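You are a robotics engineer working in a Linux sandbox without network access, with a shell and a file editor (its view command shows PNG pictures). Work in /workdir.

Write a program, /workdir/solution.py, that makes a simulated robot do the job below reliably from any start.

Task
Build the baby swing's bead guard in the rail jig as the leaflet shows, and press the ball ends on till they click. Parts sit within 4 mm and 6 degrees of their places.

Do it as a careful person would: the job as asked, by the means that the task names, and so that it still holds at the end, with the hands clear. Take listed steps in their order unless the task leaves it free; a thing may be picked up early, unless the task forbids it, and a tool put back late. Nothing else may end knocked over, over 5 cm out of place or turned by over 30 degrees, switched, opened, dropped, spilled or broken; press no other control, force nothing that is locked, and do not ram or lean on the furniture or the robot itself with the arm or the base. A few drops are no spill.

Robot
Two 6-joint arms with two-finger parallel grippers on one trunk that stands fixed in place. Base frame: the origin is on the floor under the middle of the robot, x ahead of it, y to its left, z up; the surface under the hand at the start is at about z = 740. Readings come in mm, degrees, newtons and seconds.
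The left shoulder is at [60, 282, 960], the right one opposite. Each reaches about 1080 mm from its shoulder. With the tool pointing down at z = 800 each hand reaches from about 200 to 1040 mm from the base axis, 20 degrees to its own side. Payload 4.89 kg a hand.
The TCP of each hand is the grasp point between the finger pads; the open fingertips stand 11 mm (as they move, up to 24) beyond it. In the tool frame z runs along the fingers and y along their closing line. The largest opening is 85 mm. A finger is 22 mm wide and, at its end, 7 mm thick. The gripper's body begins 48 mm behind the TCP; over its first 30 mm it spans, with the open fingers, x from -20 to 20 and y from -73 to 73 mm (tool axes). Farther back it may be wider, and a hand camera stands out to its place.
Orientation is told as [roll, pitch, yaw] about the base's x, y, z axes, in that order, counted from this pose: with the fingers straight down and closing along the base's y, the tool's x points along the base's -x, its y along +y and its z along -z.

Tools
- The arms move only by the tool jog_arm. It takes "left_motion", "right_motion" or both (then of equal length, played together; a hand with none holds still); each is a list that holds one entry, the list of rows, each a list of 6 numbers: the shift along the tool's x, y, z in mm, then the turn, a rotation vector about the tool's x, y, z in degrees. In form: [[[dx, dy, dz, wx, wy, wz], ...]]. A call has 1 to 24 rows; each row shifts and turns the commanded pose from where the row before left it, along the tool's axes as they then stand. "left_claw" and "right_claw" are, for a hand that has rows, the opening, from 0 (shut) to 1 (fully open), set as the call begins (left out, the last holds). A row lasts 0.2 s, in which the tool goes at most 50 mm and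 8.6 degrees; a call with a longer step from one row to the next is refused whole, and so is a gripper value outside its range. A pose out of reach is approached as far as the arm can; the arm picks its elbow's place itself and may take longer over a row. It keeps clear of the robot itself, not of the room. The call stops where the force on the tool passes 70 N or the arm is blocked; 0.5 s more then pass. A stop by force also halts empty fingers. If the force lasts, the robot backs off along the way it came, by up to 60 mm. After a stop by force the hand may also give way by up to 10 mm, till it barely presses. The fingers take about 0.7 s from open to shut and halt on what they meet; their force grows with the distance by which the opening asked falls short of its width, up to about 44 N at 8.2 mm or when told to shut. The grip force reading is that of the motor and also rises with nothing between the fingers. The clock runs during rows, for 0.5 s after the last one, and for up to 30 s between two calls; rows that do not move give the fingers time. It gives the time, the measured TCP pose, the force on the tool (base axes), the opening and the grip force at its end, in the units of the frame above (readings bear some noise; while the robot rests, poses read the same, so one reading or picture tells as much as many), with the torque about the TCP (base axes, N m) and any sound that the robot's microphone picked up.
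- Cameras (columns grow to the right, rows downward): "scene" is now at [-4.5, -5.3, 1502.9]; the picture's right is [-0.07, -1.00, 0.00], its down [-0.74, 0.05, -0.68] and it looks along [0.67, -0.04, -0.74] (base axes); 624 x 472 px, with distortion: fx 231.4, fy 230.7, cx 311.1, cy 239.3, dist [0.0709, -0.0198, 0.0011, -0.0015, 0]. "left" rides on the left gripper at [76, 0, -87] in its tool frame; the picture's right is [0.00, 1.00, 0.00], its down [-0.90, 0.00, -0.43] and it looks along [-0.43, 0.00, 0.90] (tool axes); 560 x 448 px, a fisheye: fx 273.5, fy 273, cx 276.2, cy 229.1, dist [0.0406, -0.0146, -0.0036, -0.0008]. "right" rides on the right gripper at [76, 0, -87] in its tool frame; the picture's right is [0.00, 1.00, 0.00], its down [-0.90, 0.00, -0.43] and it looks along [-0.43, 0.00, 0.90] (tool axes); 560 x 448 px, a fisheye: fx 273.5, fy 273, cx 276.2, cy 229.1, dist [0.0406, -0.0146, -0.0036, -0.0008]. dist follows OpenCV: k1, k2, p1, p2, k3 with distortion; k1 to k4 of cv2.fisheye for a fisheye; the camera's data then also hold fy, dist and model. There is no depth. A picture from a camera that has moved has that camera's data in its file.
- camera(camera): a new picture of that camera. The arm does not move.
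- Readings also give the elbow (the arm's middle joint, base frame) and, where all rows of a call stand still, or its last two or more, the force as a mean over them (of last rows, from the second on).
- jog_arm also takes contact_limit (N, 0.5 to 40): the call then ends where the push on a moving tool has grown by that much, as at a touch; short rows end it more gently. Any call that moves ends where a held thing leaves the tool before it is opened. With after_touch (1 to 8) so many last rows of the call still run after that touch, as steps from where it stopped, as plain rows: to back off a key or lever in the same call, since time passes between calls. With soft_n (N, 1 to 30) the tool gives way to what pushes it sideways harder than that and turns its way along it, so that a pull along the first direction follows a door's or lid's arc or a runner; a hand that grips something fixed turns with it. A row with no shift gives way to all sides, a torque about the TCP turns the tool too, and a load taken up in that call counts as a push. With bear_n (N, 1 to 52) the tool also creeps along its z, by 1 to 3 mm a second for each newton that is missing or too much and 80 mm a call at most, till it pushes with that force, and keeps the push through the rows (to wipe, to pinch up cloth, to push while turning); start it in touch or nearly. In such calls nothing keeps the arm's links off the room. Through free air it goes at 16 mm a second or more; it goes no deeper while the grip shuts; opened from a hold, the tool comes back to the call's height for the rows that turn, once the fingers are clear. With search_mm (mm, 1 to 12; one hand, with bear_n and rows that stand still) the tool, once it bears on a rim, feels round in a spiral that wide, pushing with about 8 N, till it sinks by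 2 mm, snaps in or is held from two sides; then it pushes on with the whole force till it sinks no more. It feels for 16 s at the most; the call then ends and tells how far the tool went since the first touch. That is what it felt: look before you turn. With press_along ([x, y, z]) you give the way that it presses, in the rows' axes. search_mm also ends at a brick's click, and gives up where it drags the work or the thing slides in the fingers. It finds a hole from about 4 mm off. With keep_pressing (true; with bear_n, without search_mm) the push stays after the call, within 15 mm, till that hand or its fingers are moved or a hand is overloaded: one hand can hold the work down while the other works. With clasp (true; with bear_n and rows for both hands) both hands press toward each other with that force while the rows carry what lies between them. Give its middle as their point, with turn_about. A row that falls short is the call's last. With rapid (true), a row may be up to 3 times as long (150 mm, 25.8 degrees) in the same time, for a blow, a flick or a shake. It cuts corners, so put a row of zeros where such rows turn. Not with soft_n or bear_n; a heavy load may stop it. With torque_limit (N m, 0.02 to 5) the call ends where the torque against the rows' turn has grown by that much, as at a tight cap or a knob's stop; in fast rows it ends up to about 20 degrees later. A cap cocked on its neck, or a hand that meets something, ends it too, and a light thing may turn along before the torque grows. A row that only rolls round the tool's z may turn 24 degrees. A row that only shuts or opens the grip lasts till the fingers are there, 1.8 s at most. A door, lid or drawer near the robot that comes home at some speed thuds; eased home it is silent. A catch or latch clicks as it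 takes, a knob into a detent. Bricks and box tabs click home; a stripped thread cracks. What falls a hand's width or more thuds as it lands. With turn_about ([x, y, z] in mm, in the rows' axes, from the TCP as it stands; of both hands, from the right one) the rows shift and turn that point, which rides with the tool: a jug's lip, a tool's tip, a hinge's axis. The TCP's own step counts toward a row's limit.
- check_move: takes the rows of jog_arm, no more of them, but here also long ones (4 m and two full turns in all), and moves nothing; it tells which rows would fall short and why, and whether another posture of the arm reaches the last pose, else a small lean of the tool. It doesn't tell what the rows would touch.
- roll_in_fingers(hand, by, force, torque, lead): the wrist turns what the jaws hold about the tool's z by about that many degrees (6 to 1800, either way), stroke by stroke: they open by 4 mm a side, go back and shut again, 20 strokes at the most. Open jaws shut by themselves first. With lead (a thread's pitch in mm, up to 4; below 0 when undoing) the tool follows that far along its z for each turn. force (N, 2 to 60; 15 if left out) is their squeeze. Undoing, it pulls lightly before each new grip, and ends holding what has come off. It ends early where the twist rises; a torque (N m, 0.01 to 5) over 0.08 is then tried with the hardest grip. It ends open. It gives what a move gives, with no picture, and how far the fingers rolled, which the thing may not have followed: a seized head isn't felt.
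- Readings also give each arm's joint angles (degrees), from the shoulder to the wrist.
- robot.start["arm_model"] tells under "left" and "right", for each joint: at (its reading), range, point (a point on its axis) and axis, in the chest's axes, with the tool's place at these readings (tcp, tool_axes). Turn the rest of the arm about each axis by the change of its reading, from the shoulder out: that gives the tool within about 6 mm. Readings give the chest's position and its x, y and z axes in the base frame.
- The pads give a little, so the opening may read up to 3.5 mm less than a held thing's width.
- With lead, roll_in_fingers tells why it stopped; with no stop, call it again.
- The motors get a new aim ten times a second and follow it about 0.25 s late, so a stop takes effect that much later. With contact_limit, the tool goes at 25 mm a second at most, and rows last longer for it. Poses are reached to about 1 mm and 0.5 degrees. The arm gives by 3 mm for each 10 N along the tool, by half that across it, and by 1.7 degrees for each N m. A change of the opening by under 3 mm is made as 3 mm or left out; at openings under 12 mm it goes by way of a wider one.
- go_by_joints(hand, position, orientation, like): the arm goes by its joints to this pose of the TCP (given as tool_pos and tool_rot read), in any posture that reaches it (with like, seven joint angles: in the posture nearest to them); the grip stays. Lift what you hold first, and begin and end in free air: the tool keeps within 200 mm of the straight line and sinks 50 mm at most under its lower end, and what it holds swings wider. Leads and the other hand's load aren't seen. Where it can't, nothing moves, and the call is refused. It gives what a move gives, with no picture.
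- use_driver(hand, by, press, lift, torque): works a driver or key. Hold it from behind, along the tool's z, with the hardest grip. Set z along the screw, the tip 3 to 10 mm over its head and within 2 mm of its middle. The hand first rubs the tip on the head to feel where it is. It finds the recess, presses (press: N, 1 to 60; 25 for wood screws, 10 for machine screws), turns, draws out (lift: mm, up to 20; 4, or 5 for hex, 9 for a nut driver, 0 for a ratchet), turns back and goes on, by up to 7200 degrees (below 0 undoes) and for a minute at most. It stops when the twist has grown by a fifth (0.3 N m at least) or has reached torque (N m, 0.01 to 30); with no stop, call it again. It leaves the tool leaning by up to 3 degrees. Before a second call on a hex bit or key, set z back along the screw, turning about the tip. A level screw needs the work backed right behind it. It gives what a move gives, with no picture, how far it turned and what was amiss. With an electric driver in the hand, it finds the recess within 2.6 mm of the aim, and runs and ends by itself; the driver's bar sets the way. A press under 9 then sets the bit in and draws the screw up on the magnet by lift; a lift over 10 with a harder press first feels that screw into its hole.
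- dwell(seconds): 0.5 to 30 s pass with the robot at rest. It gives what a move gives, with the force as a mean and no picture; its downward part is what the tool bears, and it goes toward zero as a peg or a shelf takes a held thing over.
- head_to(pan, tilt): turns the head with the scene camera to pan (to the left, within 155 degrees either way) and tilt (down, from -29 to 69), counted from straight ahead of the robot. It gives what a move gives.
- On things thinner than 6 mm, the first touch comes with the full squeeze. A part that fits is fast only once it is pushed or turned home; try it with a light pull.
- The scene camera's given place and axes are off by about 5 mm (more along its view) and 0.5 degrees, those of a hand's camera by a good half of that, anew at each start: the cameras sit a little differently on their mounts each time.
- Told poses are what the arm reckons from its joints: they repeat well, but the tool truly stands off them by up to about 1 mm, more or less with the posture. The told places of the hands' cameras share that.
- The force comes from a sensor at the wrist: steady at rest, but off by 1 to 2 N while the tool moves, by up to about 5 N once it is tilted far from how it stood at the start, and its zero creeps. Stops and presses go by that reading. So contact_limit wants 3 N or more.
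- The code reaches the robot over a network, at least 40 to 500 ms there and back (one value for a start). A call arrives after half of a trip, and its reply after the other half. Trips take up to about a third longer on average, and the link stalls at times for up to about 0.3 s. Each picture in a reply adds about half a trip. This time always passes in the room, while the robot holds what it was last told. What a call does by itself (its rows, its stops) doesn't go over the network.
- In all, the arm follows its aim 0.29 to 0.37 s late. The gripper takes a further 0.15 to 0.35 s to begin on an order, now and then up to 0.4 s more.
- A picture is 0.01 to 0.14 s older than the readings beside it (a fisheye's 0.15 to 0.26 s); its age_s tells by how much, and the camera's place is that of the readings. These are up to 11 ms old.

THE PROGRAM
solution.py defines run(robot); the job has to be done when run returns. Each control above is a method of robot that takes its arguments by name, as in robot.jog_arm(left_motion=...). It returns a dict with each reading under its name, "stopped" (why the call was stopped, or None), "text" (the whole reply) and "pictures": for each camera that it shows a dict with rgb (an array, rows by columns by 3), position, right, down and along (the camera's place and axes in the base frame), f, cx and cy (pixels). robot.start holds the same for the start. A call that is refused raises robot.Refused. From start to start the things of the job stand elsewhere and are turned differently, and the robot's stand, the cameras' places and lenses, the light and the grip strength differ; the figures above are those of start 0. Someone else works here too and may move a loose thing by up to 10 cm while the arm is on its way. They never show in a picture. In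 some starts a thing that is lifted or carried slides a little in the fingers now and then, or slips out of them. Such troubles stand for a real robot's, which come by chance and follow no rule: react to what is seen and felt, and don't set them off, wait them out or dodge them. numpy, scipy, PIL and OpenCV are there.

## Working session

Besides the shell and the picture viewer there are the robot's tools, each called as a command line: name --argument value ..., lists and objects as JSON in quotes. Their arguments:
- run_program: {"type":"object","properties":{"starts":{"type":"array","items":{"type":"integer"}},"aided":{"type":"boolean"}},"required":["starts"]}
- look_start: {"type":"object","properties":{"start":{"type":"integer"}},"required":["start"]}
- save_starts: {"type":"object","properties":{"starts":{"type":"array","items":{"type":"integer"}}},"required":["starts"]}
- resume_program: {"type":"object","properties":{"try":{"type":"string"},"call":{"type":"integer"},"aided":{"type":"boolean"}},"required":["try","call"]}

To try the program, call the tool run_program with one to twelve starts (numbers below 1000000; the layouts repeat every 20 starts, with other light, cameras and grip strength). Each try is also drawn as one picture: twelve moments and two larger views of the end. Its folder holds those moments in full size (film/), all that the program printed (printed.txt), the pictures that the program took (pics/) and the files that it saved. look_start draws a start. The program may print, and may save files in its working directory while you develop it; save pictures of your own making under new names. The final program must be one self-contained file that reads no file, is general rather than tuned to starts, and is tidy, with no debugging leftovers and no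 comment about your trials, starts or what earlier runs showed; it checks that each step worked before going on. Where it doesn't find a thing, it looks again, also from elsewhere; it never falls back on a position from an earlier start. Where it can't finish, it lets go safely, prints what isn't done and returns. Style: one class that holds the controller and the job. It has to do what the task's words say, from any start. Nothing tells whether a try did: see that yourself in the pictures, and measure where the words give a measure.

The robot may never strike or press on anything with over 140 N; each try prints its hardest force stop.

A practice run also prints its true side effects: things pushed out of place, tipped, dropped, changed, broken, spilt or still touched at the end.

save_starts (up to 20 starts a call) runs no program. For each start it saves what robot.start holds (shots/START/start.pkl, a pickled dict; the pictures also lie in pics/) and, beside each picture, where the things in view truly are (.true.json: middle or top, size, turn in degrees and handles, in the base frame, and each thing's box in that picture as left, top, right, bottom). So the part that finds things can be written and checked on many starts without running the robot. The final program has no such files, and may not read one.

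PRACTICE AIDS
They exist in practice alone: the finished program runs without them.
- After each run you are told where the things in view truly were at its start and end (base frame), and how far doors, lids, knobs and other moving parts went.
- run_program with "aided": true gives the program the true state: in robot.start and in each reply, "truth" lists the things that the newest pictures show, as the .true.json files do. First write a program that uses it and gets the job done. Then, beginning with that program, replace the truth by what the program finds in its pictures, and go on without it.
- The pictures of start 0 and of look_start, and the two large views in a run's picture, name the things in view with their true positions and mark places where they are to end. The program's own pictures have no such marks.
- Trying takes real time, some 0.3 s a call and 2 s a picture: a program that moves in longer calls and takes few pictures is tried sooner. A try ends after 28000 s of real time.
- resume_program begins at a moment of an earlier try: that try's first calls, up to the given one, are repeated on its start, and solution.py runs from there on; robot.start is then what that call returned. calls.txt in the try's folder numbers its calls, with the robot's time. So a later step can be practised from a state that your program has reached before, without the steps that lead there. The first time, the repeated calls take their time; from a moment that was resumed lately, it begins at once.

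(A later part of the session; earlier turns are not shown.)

run_program --starts '[238,239,246,242,250,251,252,253]'

```text
start 238: the program ran to its end; ended at 775 s after 504 calls; force stops 0; side effects: none; picture: runs/032_start238/film.png
truly, at the start (base frame, mm): dark bottom rail middle [668.0, -22.0, 753.0], turned -95.0 degrees; green disc bead middle [664.0, -205.0, 748.0], turned 130.0 degrees; blue barrel bead middle [527.0, -413.0, 753.0], turned 67.0 degrees; green disc bead middle [620.0, 191.0, 748.0], turned 52.0 degrees; plain barrel bead middle [427.0, 106.0, 753.0], turned 78.0 degrees; yellow disc bead middle [540.0, -5.0, 748.0], turned -114.0 degrees; plain barrel bead middle [778.0, 281.0, 753.0], turned 13.0 degrees; red cube bead middle [921.0, 188.0, 753.0], turned -139.0 degrees; plain barrel bead middle [799.0, 182.0, 753.0], turned -155.0 degrees; red cube bead middle [872.0, 281.0, 753.0], turned -26.0 degrees; blue barrel bead middle [586.0, -67.0, 753.0], turned -147.0 degrees; red cube bead middle [696.0, 144.0, 753.0], turned -48.0 degrees; blue barrel bead middle [448.0, -327.0, 753.0], turned -28.0 degrees; pale top rail middle [848.0, -5.0, 750.0], turned -81.0 degrees; guard spindle middle [775.0, -305.0, 821.0], turned -77.0 degrees; guard spindle middle [818.0, -295.0, 821.0], turned -77.0 degrees
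truly, at the end (base frame, mm): dark bottom rail middle [750.0, -70.0, 765.0], turned -90.0 degrees; green disc bead middle [749.0, -150.0, 786.0], turned 115.0 degrees; blue barrel bead middle [750.0, -150.0, 859.0], turned 58.0 degrees; green disc bead middle [750.0, 10.0, 786.0], turned 62.0 degrees; plain barrel bead middle [749.0, -150.0, 807.0], turned 46.0 degrees; yellow disc bead middle [750.0, -70.0, 812.0], turned -145.0 degrees; plain barrel bead middle [750.0, 10.0, 807.0], turned 7.0 degrees; red cube bead middle [750.0, -69.0, 859.0], turned -89.0 degrees; plain barrel bead middle [750.0, -70.0, 833.0], turned -175.0 degrees; red cube bead middle [750.0, 10.0, 833.0], turned -1.0 degrees; blue barrel bead middle [750.0, 10.0, 859.0], turned -146.0 degrees; red cube bead middle [749.0, -150.0, 833.0], turned -91.0 degrees; blue barrel bead middle [750.0, -70.0, 791.0], turned -64.0 degrees; pale top rail middle [750.0, -70.0, 882.0], turned -90.0 degrees; guard spindle middle [749.0, -150.0, 830.0], turned -76.0 degrees; guard spindle middle [750.0, -70.0, 830.0], turned -78.0 degrees
Setback: the dark rail slipped out of the fingers.
The bead guard is built.

start 239: the program ran to its end; ended at 718 s after 441 calls; force stops 0; side effects: none; picture: runs/032_start239/film.png
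truly, at the start (base frame, mm): dark bottom rail middle [399.0, -97.0, 753.0], turned -173.0 degrees; green disc bead middle [592.0, -296.0, 748.0], turned -8.0 degrees; blue barrel bead middle [413.0, -357.0, 753.0], turned 42.0 degrees; green disc bead middle [478.0, 8.0, 748.0], turned 154.0 degrees; plain barrel bead middle [301.0, -25.0, 753.0], turned -96.0 degrees; yellow disc bead middle [418.0, 212.0, 748.0], turned -174.0 degrees; plain barrel bead middle [335.0, 66.0, 753.0], turned -147.0 degrees; red cube bead middle [541.0, 189.0, 753.0], turned -177.0 degrees; plain barrel bead middle [631.0, 174.0, 753.0], turned 143.0 degrees; red cube bead middle [513.0, 111.0, 753.0], turned 54.0 degrees; blue barrel bead middle [484.0, -276.0, 753.0], turned -118.0 degrees; red cube bead middle [638.0, 237.0, 753.0], turned 124.0 degrees; blue barrel bead middle [756.0, -400.0, 753.0], turned 169.0 degrees; pale top rail middle [689.0, -6.0, 750.0], turned -92.0 degrees; guard spindle middle [673.0, -315.0, 821.0], turned -76.0 degrees; guard spindle middle [716.0, -304.0, 821.0], turned -76.0 degrees
truly, at the end (base frame, mm): dark bottom rail middle [600.0, -70.0, 765.0], turned -90.0 degrees; green disc bead middle [600.0, -150.0, 786.0], turned -48.0 degrees; blue barrel bead middle [600.0, 10.0, 859.0], turned 42.0 degrees; green disc bead middle [599.0, 10.0, 786.0], turned 122.0 degrees; plain barrel bead middle [600.0, 10.0, 807.0], turned -108.0 degrees; yellow disc bead middle [600.0, -71.0, 812.0], turned 164.0 degrees; plain barrel bead middle [600.0, -150.0, 807.0], turned -145.0 degrees; red cube bead middle [600.0, 10.0, 833.0], turned -180.0 degrees; plain barrel bead middle [600.0, -71.0, 833.0], turned 82.0 degrees; red cube bead middle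 [601.0, -70.0, 859.0], turned 91.0 degrees; blue barrel bead middle [600.0, -70.0, 791.0], turned -131.0 degrees; red cube bead middle [601.0, -150.0, 833.0], turned 90.0 degrees; blue barrel bead middle [601.0, -150.0, 859.0], turned 168.0 degrees; pale top rail middle [601.0, -70.0, 882.0], turned 90.0 degrees; guard spindle middle [600.0, 10.0, 830.0], turned -75.0 degrees; guard spindle middle [600.0, -70.0, 830.0], turned -73.0 degrees
The bead guard is built.

start 246: the program ran to its end; ended at 689 s after 450 calls; force stops 0; side effects: none; picture: runs/032_start246/film.png
truly, at the start (base frame, mm): dark bottom rail middle [669.0, 58.0, 753.0], turned -91.0 degrees; green disc bead middle [665.0, -270.0, 748.0], turned 153.0 degrees; blue barrel bead middle [1014.0, -267.0, 753.0], turned 63.0 degrees; green disc bead middle [819.0, 357.0, 748.0], turned -43.0 degrees; plain barrel bead middle [600.0, 161.0, 753.0], turned 109.0 degrees; yellow disc bead middle [506.0, 346.0, 748.0], turned -23.0 degrees; plain barrel bead middle [903.0, 404.0, 753.0], turned 30.0 degrees; red cube bead middle [965.0, 372.0, 753.0], turned -169.0 degrees; plain barrel bead middle [805.0, 185.0, 753.0], turned 14.0 degrees; red cube bead middle [598.0, 330.0, 753.0], turned -64.0 degrees; blue barrel bead middle [591.0, -120.0, 753.0], turned -148.0 degrees; red cube bead middle [615.0, 231.0, 753.0], turned 51.0 degrees; blue barrel bead middle [617.0, -43.0, 753.0], turned 168.0 degrees; pale top rail middle [865.0, 87.0, 750.0], turned -88.0 degrees; guard spindle middle [733.0, -172.0, 821.0], turned -87.0 degrees; guard spindle middle [778.0, -169.0, 821.0], turned -87.0 degrees
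truly, at the end (base frame, mm): dark bottom rail middle [749.0, 79.0, 765.0], turned -90.0 degrees; green disc bead middle [749.0, 0.0, 786.0], turned 119.0 degrees; blue barrel bead middle [749.0, 0.0, 859.0], turned 63.0 degrees; green disc bead middle [749.0, 159.0, 786.0], turned -71.0 degrees; plain barrel bead middle [749.0, 159.0, 807.0], turned 74.0 degrees; yellow disc bead middle [749.0, 80.0, 812.0], turned -53.0 degrees; plain barrel bead middle [749.0, 80.0, 833.0], turned 37.0 degrees; red cube bead middle [748.0, 80.0, 859.0], turned -178.0 degrees; plain barrel bead middle [749.0, -1.0, 807.0], turned 11.0 degrees; red cube bead middle [749.0, 159.0, 833.0], turned -90.0 degrees; blue barrel bead middle [749.0, 160.0, 859.0], turned -145.0 degrees; red cube bead middle [749.0, 0.0, 833.0], turned 90.0 degrees; blue barrel bead middle [749.0, 80.0, 791.0], turned -99.0 degrees; pale top rail middle [749.0, 79.0, 882.0], turned 90.0 degrees; guard spindle middle [749.0, 0.0, 830.0], turned -87.0 degrees; guard spindle middle [749.0, 80.0, 830.0], turned -85.0 degrees
The bead guard is built.

start 242: the program ran to its end; ended at 789 s after 455 calls; force stops 0; side effects: none; picture: runs/032_start242/film.png
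truly, at the start (base frame, mm): dark bottom rail middle [382.0, 204.0, 753.0], turned 15.0 degrees; green disc bead middle [625.0, -265.0, 748.0], turned 82.0 degrees; blue barrel bead middle [412.0, -111.0, 753.0], turned -166.0 degrees; green disc bead middle [711.0, 190.0, 748.0], turned -21.0 degrees; plain barrel bead middle [725.0, 370.0, 753.0], turned 104.0 degrees; yellow disc bead middle [486.0, 28.0, 748.0], turned -27.0 degrees; plain barrel bead middle [505.0, 317.0, 753.0], turned 136.0 degrees; red cube bead middle [350.0, 345.0, 753.0], turned -99.0 degrees; plain barrel bead middle [580.0, 416.0, 753.0], turned 43.0 degrees; red cube bead middle [568.0, 305.0, 753.0], turned 117.0 degrees; blue barrel bead middle [328.0, -171.0, 753.0], turned 115.0 degrees; red cube bead middle [784.0, 418.0, 753.0], turned 29.0 degrees; blue barrel bead middle [468.0, -115.0, 753.0], turned 118.0 degrees; pale top rail middle [696.0, 14.0, 750.0], turned -92.0 degrees; guard spindle middle [637.0, -186.0, 821.0], turned -77.0 degrees; guard spindle middle [681.0, -176.0, 821.0], turned -77.0 degrees
truly, at the end (base frame, mm): dark bottom rail middle [601.0, 80.0, 765.0], turned -90.0 degrees; green disc bead middle [601.0, 160.0, 786.0], turned 33.0 degrees; blue barrel bead middle [601.0, 160.0, 859.0], turned -166.0 degrees; green disc bead middle [601.0, 0.0, 786.0], turned -94.0 degrees; plain barrel bead middle [601.0, 80.0, 833.0], turned 99.0 degrees; yellow disc bead middle [601.0, 80.0, 812.0], turned -61.0 degrees; plain barrel bead middle [601.0, 160.0, 807.0], turned 113.0 degrees; red cube bead middle [601.0, 160.0, 833.0], turned -91.0 degrees; plain barrel bead middle [601.0, 0.0, 807.0], turned 38.0 degrees; red cube bead middle [601.0, 0.0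, 833.0], turned 90.0 degrees; blue barrel bead middle [601.0, 80.0, 791.0], turned 119.0 degrees; red cube bead middle [601.0, 80.0, 859.0], turned 0.0 degrees; blue barrel bead middle [601.0, 0.0, 859.0], turned 118.0 degrees; pale top rail middle [601.0, 80.0, 882.0], turned -90.0 degrees; guard spindle middle [601.0, 0.0, 830.0], turned -77.0 degrees; ball end middle [601.0, 80.0, 905.0], turned -33.0 degrees
The bead guard is built.

start 250: the program ran to its end; ended at 671 s after 426 calls; force stops 0; side effects: none; picture: runs/032_start250/film.png
truly, at the start (base frame, mm): dark bottom rail middle [603.0, -12.0, 753.0], turned 88.0 degrees; green disc bead middle [738.0, -264.0, 748.0], turned -31.0 degrees; blue barrel bead middle [611.0, -188.0, 753.0], turned -130.0 degrees; green disc bead middle [937.0, 337.0, 748.0], turned -46.0 degrees; plain barrel bead middle [782.0, 219.0, 753.0], turned -83.0 degrees; yellow disc bead middle [779.0, 331.0, 748.0], turned 133.0 degrees; plain barrel bead middle [579.0, 193.0, 753.0], turned -114.0 degrees; red cube bead middle [447.0, 239.0, 753.0], turned -95.0 degrees; plain barrel bead middle [487.0, 375.0, 753.0], turned -101.0 degrees; red cube bead middle [588.0, 276.0, 753.0], turned 157.0 degrees; blue barrel bead middle [491.0, 72.0, 753.0], turned -3.0 degrees; red cube bead middle [497.0, 280.0, 753.0], turned 33.0 degrees; blue barrel bead middle [544.0, 6.0, 753.0], turned 150.0 degrees; pale top rail middle [815.0, 51.0, 750.0], turned -101.0 degrees; guard spindle middle [736.0, -179.0, 821.0], turned -85.0 degrees; guard spindle middle [780.0, -175.0, 821.0], turned -85.0 degrees
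truly, at the end (base frame, mm): dark bottom rail middle [700.0, 31.0, 765.0], turned 90.0 degrees; green disc bead middle [700.0, 110.0, 786.0], turned -66.0 degrees; blue barrel bead middle [701.0, 111.0, 859.0], turned -130.0 degrees; green disc bead middle [700.0, -49.0, 786.0], turned -47.0 degrees; plain barrel bead middle [700.0, 31.0, 833.0], turned -77.0 degrees; yellow disc bead middle [700.0, 30.0, 812.0], turned 100.0 degrees; plain barrel bead middle [700.0, 111.0, 807.0], turned -111.0 degrees; red cube bead middle [701.0, 111.0, 833.0], turned -90.0 degrees; plain barrel bead middle [700.0, -49.0, 807.0], turned -98.0 degrees; red cube bead middle [700.0, -50.0, 833.0], turned 179.0 degrees; blue barrel bead middle [700.0, -49.0, 859.0], turned -2.0 degrees; red cube bead middle [701.0, 31.0, 859.0], turned 1.0 degrees; blue barrel bead middle [700.0, 31.0, 791.0], turned 138.0 degrees; pale top rail middle [700.0, 31.0, 882.0], turned 90.0 degrees; guard spindle middle [700.0, 111.0, 830.0], turned -78.0 degrees; guard spindle middle [700.0, 31.0, 830.0], turned -78.0 degrees
The bead guard is built.

start 251: the program ran to its end; ended at 715 s after 470 calls; force stops 0; side effects: none; picture: runs/032_start251/film.png
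truly, at the start (base frame, mm): dark bottom rail middle [427.0, -164.0, 753.0], turned -13.0 degrees; green disc bead middle [559.0, -279.0, 748.0], turned -62.0 degrees; blue barrel bead middle [528.0, -427.0, 753.0], turned -12.0 degrees; green disc bead middle [765.0, 197.0, 748.0], turned 102.0 degrees; plain barrel bead middle [494.0, 108.0, 753.0], turned -163.0 degrees; yellow disc bead middle [395.0, 105.0, 748.0], turned -83.0 degrees; plain barrel bead middle [571.0, 173.0, 753.0], turned 98.0 degrees; red cube bead middle [704.0, 180.0, 753.0], turned -44.0 degrees; plain barrel bead middle [576.0, 114.0, 753.0], turned -106.0 degrees; red cube bead middle [412.0, -67.0, 753.0], turned -102.0 degrees; blue barrel bead middle [480.0, -270.0, 753.0], turned -38.0 degrees; red cube bead middle [511.0, -19.0, 753.0], turned -111.0 degrees; blue barrel bead middle [705.0, -154.0, 753.0], turned -121.0 degrees; pale top rail middle [764.0, -69.0, 750.0], turned -93.0 degrees; guard spindle middle [661.0, -280.0, 821.0], turned -85.0 degrees; guard spindle middle [706.0, -276.0, 821.0], turned -85.0 degrees
truly, at the end (base frame, mm): dark bottom rail middle [651.0, -69.0, 765.0], turned -90.0 degrees; green disc bead middle [651.0, -149.0, 786.0], turned -86.0 degrees; blue barrel bead middle [651.0, -149.0, 859.0], turned -11.0 degrees; green disc bead middle [651.0, 11.0, 786.0], turned 71.0 degrees; plain barrel bead middle [651.0, 11.0, 807.0], turned -171.0 degrees; yellow disc bead middle [651.0, -69.0, 812.0], turned -103.0 degrees; plain barrel bead middle [651.0, -149.0, 807.0], turned 116.0 degrees; red cube bead middle [652.0, -69.0, 859.0], turned -1.0 degrees; plain barrel bead middle [651.0, -69.0, 833.0], turned -103.0 degrees; red cube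 bead middle [651.0, 11.0, 833.0], turned -90.0 degrees; blue barrel bead middle [651.0, -69.0, 791.0], turned -51.0 degrees; red cube bead middle [651.0, -149.0, 833.0], turned -91.0 degrees; blue barrel bead middle [651.0, 11.0, 859.0], turned -125.0 degrees; pale top rail middle [651.0, -69.0, 882.0], turned -90.0 degrees; guard spindle middle [651.0, -69.0, 830.0], turned -86.0 degrees; guard spindle middle [651.0, -149.0, 830.0], turned -86.0 degrees
The bead guard is built.

start 252: the program ran to its end; ended at 732 s after 450 calls; force stops 0; side effects: none; picture: runs/032_start252/film.png
truly, at the start (base frame, mm): dark bottom rail middle [485.0, 102.0, 753.0], turned 97.0 degrees; green disc bead middle [707.0, -212.0, 748.0], turned 85.0 degrees; blue barrel bead middle [759.0, -325.0, 753.0], turned 73.0 degrees; green disc bead middle [387.0, 120.0, 748.0], turned 67.0 degrees; plain barrel bead middle [463.0, 362.0, 753.0], turned 35.0 degrees; yellow disc bead middle [670.0, 361.0, 748.0], turned 108.0 degrees; plain barrel bead middle [422.0, 298.0, 753.0], turned -52.0 degrees; red cube bead middle [654.0, 250.0, 753.0], turned 112.0 degrees; plain barrel bead middle [774.0, 311.0, 753.0], turned 147.0 degrees; red cube bead middle [596.0, 278.0, 753.0], turned 168.0 degrees; blue barrel bead middle [416.0, -171.0, 753.0], turned 39.0 degrees; red cube bead middle [711.0, 204.0, 753.0], turned 125.0 degrees; blue barrel bead middle [486.0, -63.0, 753.0], turned 13.0 degrees; pale top rail middle [693.0, 25.0, 750.0], turned -98.0 degrees; guard spindle middle [551.0, -191.0, 821.0], turned -92.0 degrees; guard spindle middle [595.0, -192.0, 821.0], turned -92.0 degrees
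truly, at the end (base frame, mm): dark bottom rail middle [599.0, 31.0, 765.0], turned 90.0 degrees; green disc bead middle [599.0, -49.0, 786.0], turned 46.0 degrees; blue barrel bead middle [600.0, -49.0, 859.0], turned 75.0 degrees; green disc bead middle [600.0, 111.0, 786.0], turned 36.0 degrees; plain barrel bead middle [600.0, 110.0, 807.0], turned 30.0 degrees; yellow disc bead middle [599.0, 31.0, 812.0], turned 75.0 degrees; plain barrel bead middle [599.0, -50.0, 807.0], turned -95.0 degrees; red cube bead middle [600.0, -50.0, 833.0], turned 90.0 degrees; plain barrel bead middle [599.0, 30.0, 833.0], turned 136.0 degrees; red cube bead middle [600.0, 111.0, 833.0], turned 179.0 degrees; blue barrel bead middle [599.0, 110.0, 859.0], turned 39.0 degrees; red cube bead middle [600.0, 31.0, 859.0], turned 91.0 degrees; blue barrel bead middle [599.0, 31.0, 791.0], turned -26.0 degrees; pale top rail middle [600.0, 30.0, 882.0], turned -90.0 degrees; guard spindle middle [599.0, 31.0, 830.0], turned -96.0 degrees; guard spindle middle [599.0, -49.0, 830.0], turned -97.0 degrees
The bead guard is built.

start 253: the program ran to its end; ended at 843 s after 444 calls; force stops 0; side effects: none; picture: runs/032_start253/film.png
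truly, at the start (base frame, mm): dark bottom rail middle [415.0, -115.0, 753.0], turned -173.0 degrees; green disc bead middle [567.0, -187.0, 748.0], turned -79.0 degrees; blue barrel bead middle [723.0, -336.0, 753.0], turned 128.0 degrees; green disc bead middle [738.0, 264.0, 748.0], turned 131.0 degrees; plain barrel bead middle [615.0, 349.0, 753.0], turned -100.0 degrees; yellow disc bead middle [836.0, 341.0, 748.0], turned 97.0 degrees; plain barrel bead middle [524.0, 113.0, 753.0], turned -45.0 degrees; red cube bead middle [535.0, 374.0, 753.0], turned 112.0 degrees; plain barrel bead middle [481.0, 216.0, 753.0], turned 55.0 degrees; red cube bead middle [735.0, 370.0, 753.0], turned 44.0 degrees; blue barrel bead middle [480.0, 49.0, 753.0], turned -139.0 degrees; red cube bead middle [578.0, 233.0, 753.0], turned -60.0 degrees; blue barrel bead middle [559.0, -371.0, 753.0], turned -69.0 degrees; pale top rail middle [757.0, 30.0, 750.0], turned -89.0 degrees; guard spindle middle [693.0, -204.0, 821.0], turned -89.0 degrees; guard spindle middle [738.0, -204.0, 821.0], turned -89.0 degrees
truly, at the end (base frame, mm): dark bottom rail middle [649.0, 29.0, 765.0], turned -90.0 degrees; green disc bead middle [649.0, 109.0, 786.0], turned -108.0 degrees; blue barrel bead middle [650.0, 29.0, 791.0], turned 86.0 degrees; green disc bead middle [649.0, -51.0, 786.0], turned 129.0 degrees; plain barrel bead middle [649.0, -51.0, 807.0], turned -100.0 degrees; yellow disc bead middle [650.0, 29.0, 812.0], turned 90.0 degrees; plain barrel bead middle [649.0, 30.0, 833.0], turned -77.0 degrees; red cube bead middle [649.0, 109.0, 833.0], turned 90.0 degrees; plain barrel bead middle [649.0, 109.0, 807.0], turned 27.0 degrees; red cube bead middle [650.0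, 29.0, 859.0], turned 1.0 degrees; blue barrel bead middle [649.0, -51.0, 859.0], turned -139.0 degrees; red cube bead middle [649.0, -51.0, 833.0], turned -90.0 degrees; blue barrel bead middle [649.0, 110.0, 859.0], turned -69.0 degrees; pale top rail middle [649.0, 30.0, 882.0], turned 90.0 degrees; guard spindle middle [649.0, -51.0, 830.0], turned -88.0 degrees; ball end middle [649.0, -51.0, 905.0], turned -118.0 degrees
The bead guard is built.
```

```bash
cd /workdir; ls; ls dev; ls runs | tail -20; cat dev/mk.sh; cat dev/sum.sh
```

```text
dev
m0.png
m1.png
m2.png
m3.png
pics
runs
shots
solution.py
start0
v.png
v2.png
ballfit.py
base.py
cam.py
clear.py
data.py
dbg.py
det.pkl
det.py
e1.py
e2.py
e3.py
e4.py
e5.py
exp_common.py
fit1.py
holefn.py
leaf.py
meas1.py
meas2.py
mk.sh
p1.py
p2.py
probe.py
sheet.py
showdet.py
sol_019.py
sol_020.py
sol_022.py
sol_032.py
stats.pkl
stats.py
sum.sh
t0.py
t1.py
t10.py
t11.py
t12.py
t13.py
t14.py
t15.py
t16.py
t17.py
t18.py
t2.py
t3.py
t4.py
t5.py
t6.py
t7.py
t8.py
t9.py
truth.py
vis.py
vw.py
weak.py
022_start242
022_start246
022_start249
023_start246
024_start246
025_start246
026_start239
027_start239
028_start239
029_start239
030_start239
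031_start239
032_start238
032_start239
032_start242
032_start246
032_start250
032_start251
032_start252
032_start253
#!/bin/bash
cd /workdir
if [ "$1" = final ]; then cat dev/p1.py dev/p2.py | grep -v '#DBG' | python -c "
import sys,re
s=sys.stdin.read()
s=re.sub(r'\n\n\n+(    [#d@])',r'\n\n\1',s)
sys.stdout.write(s)" > solution.py; else cat dev/p1.py dev/p2.py > solution.py; fi
python -c "import ast;ast.parse(open('/workdir/solution.py').read())" && wc -l solution.py
#!/bin/bash
# summary of a batch: dev/sum.sh 032
cd /workdir
for d in runs/$1_start*; do echo "== $d $(tail -1 $d/log.txt | cut -d' ' -f1)s $(tail -1 $d/printed.txt)"; grep -h "SETBACK\|SQUARE\|MOVE\|thud\|STAND\|  top \|searched\|70 N" $d/log.txt | cut -c1-${2:-110} | head -${3:-14}; done
```

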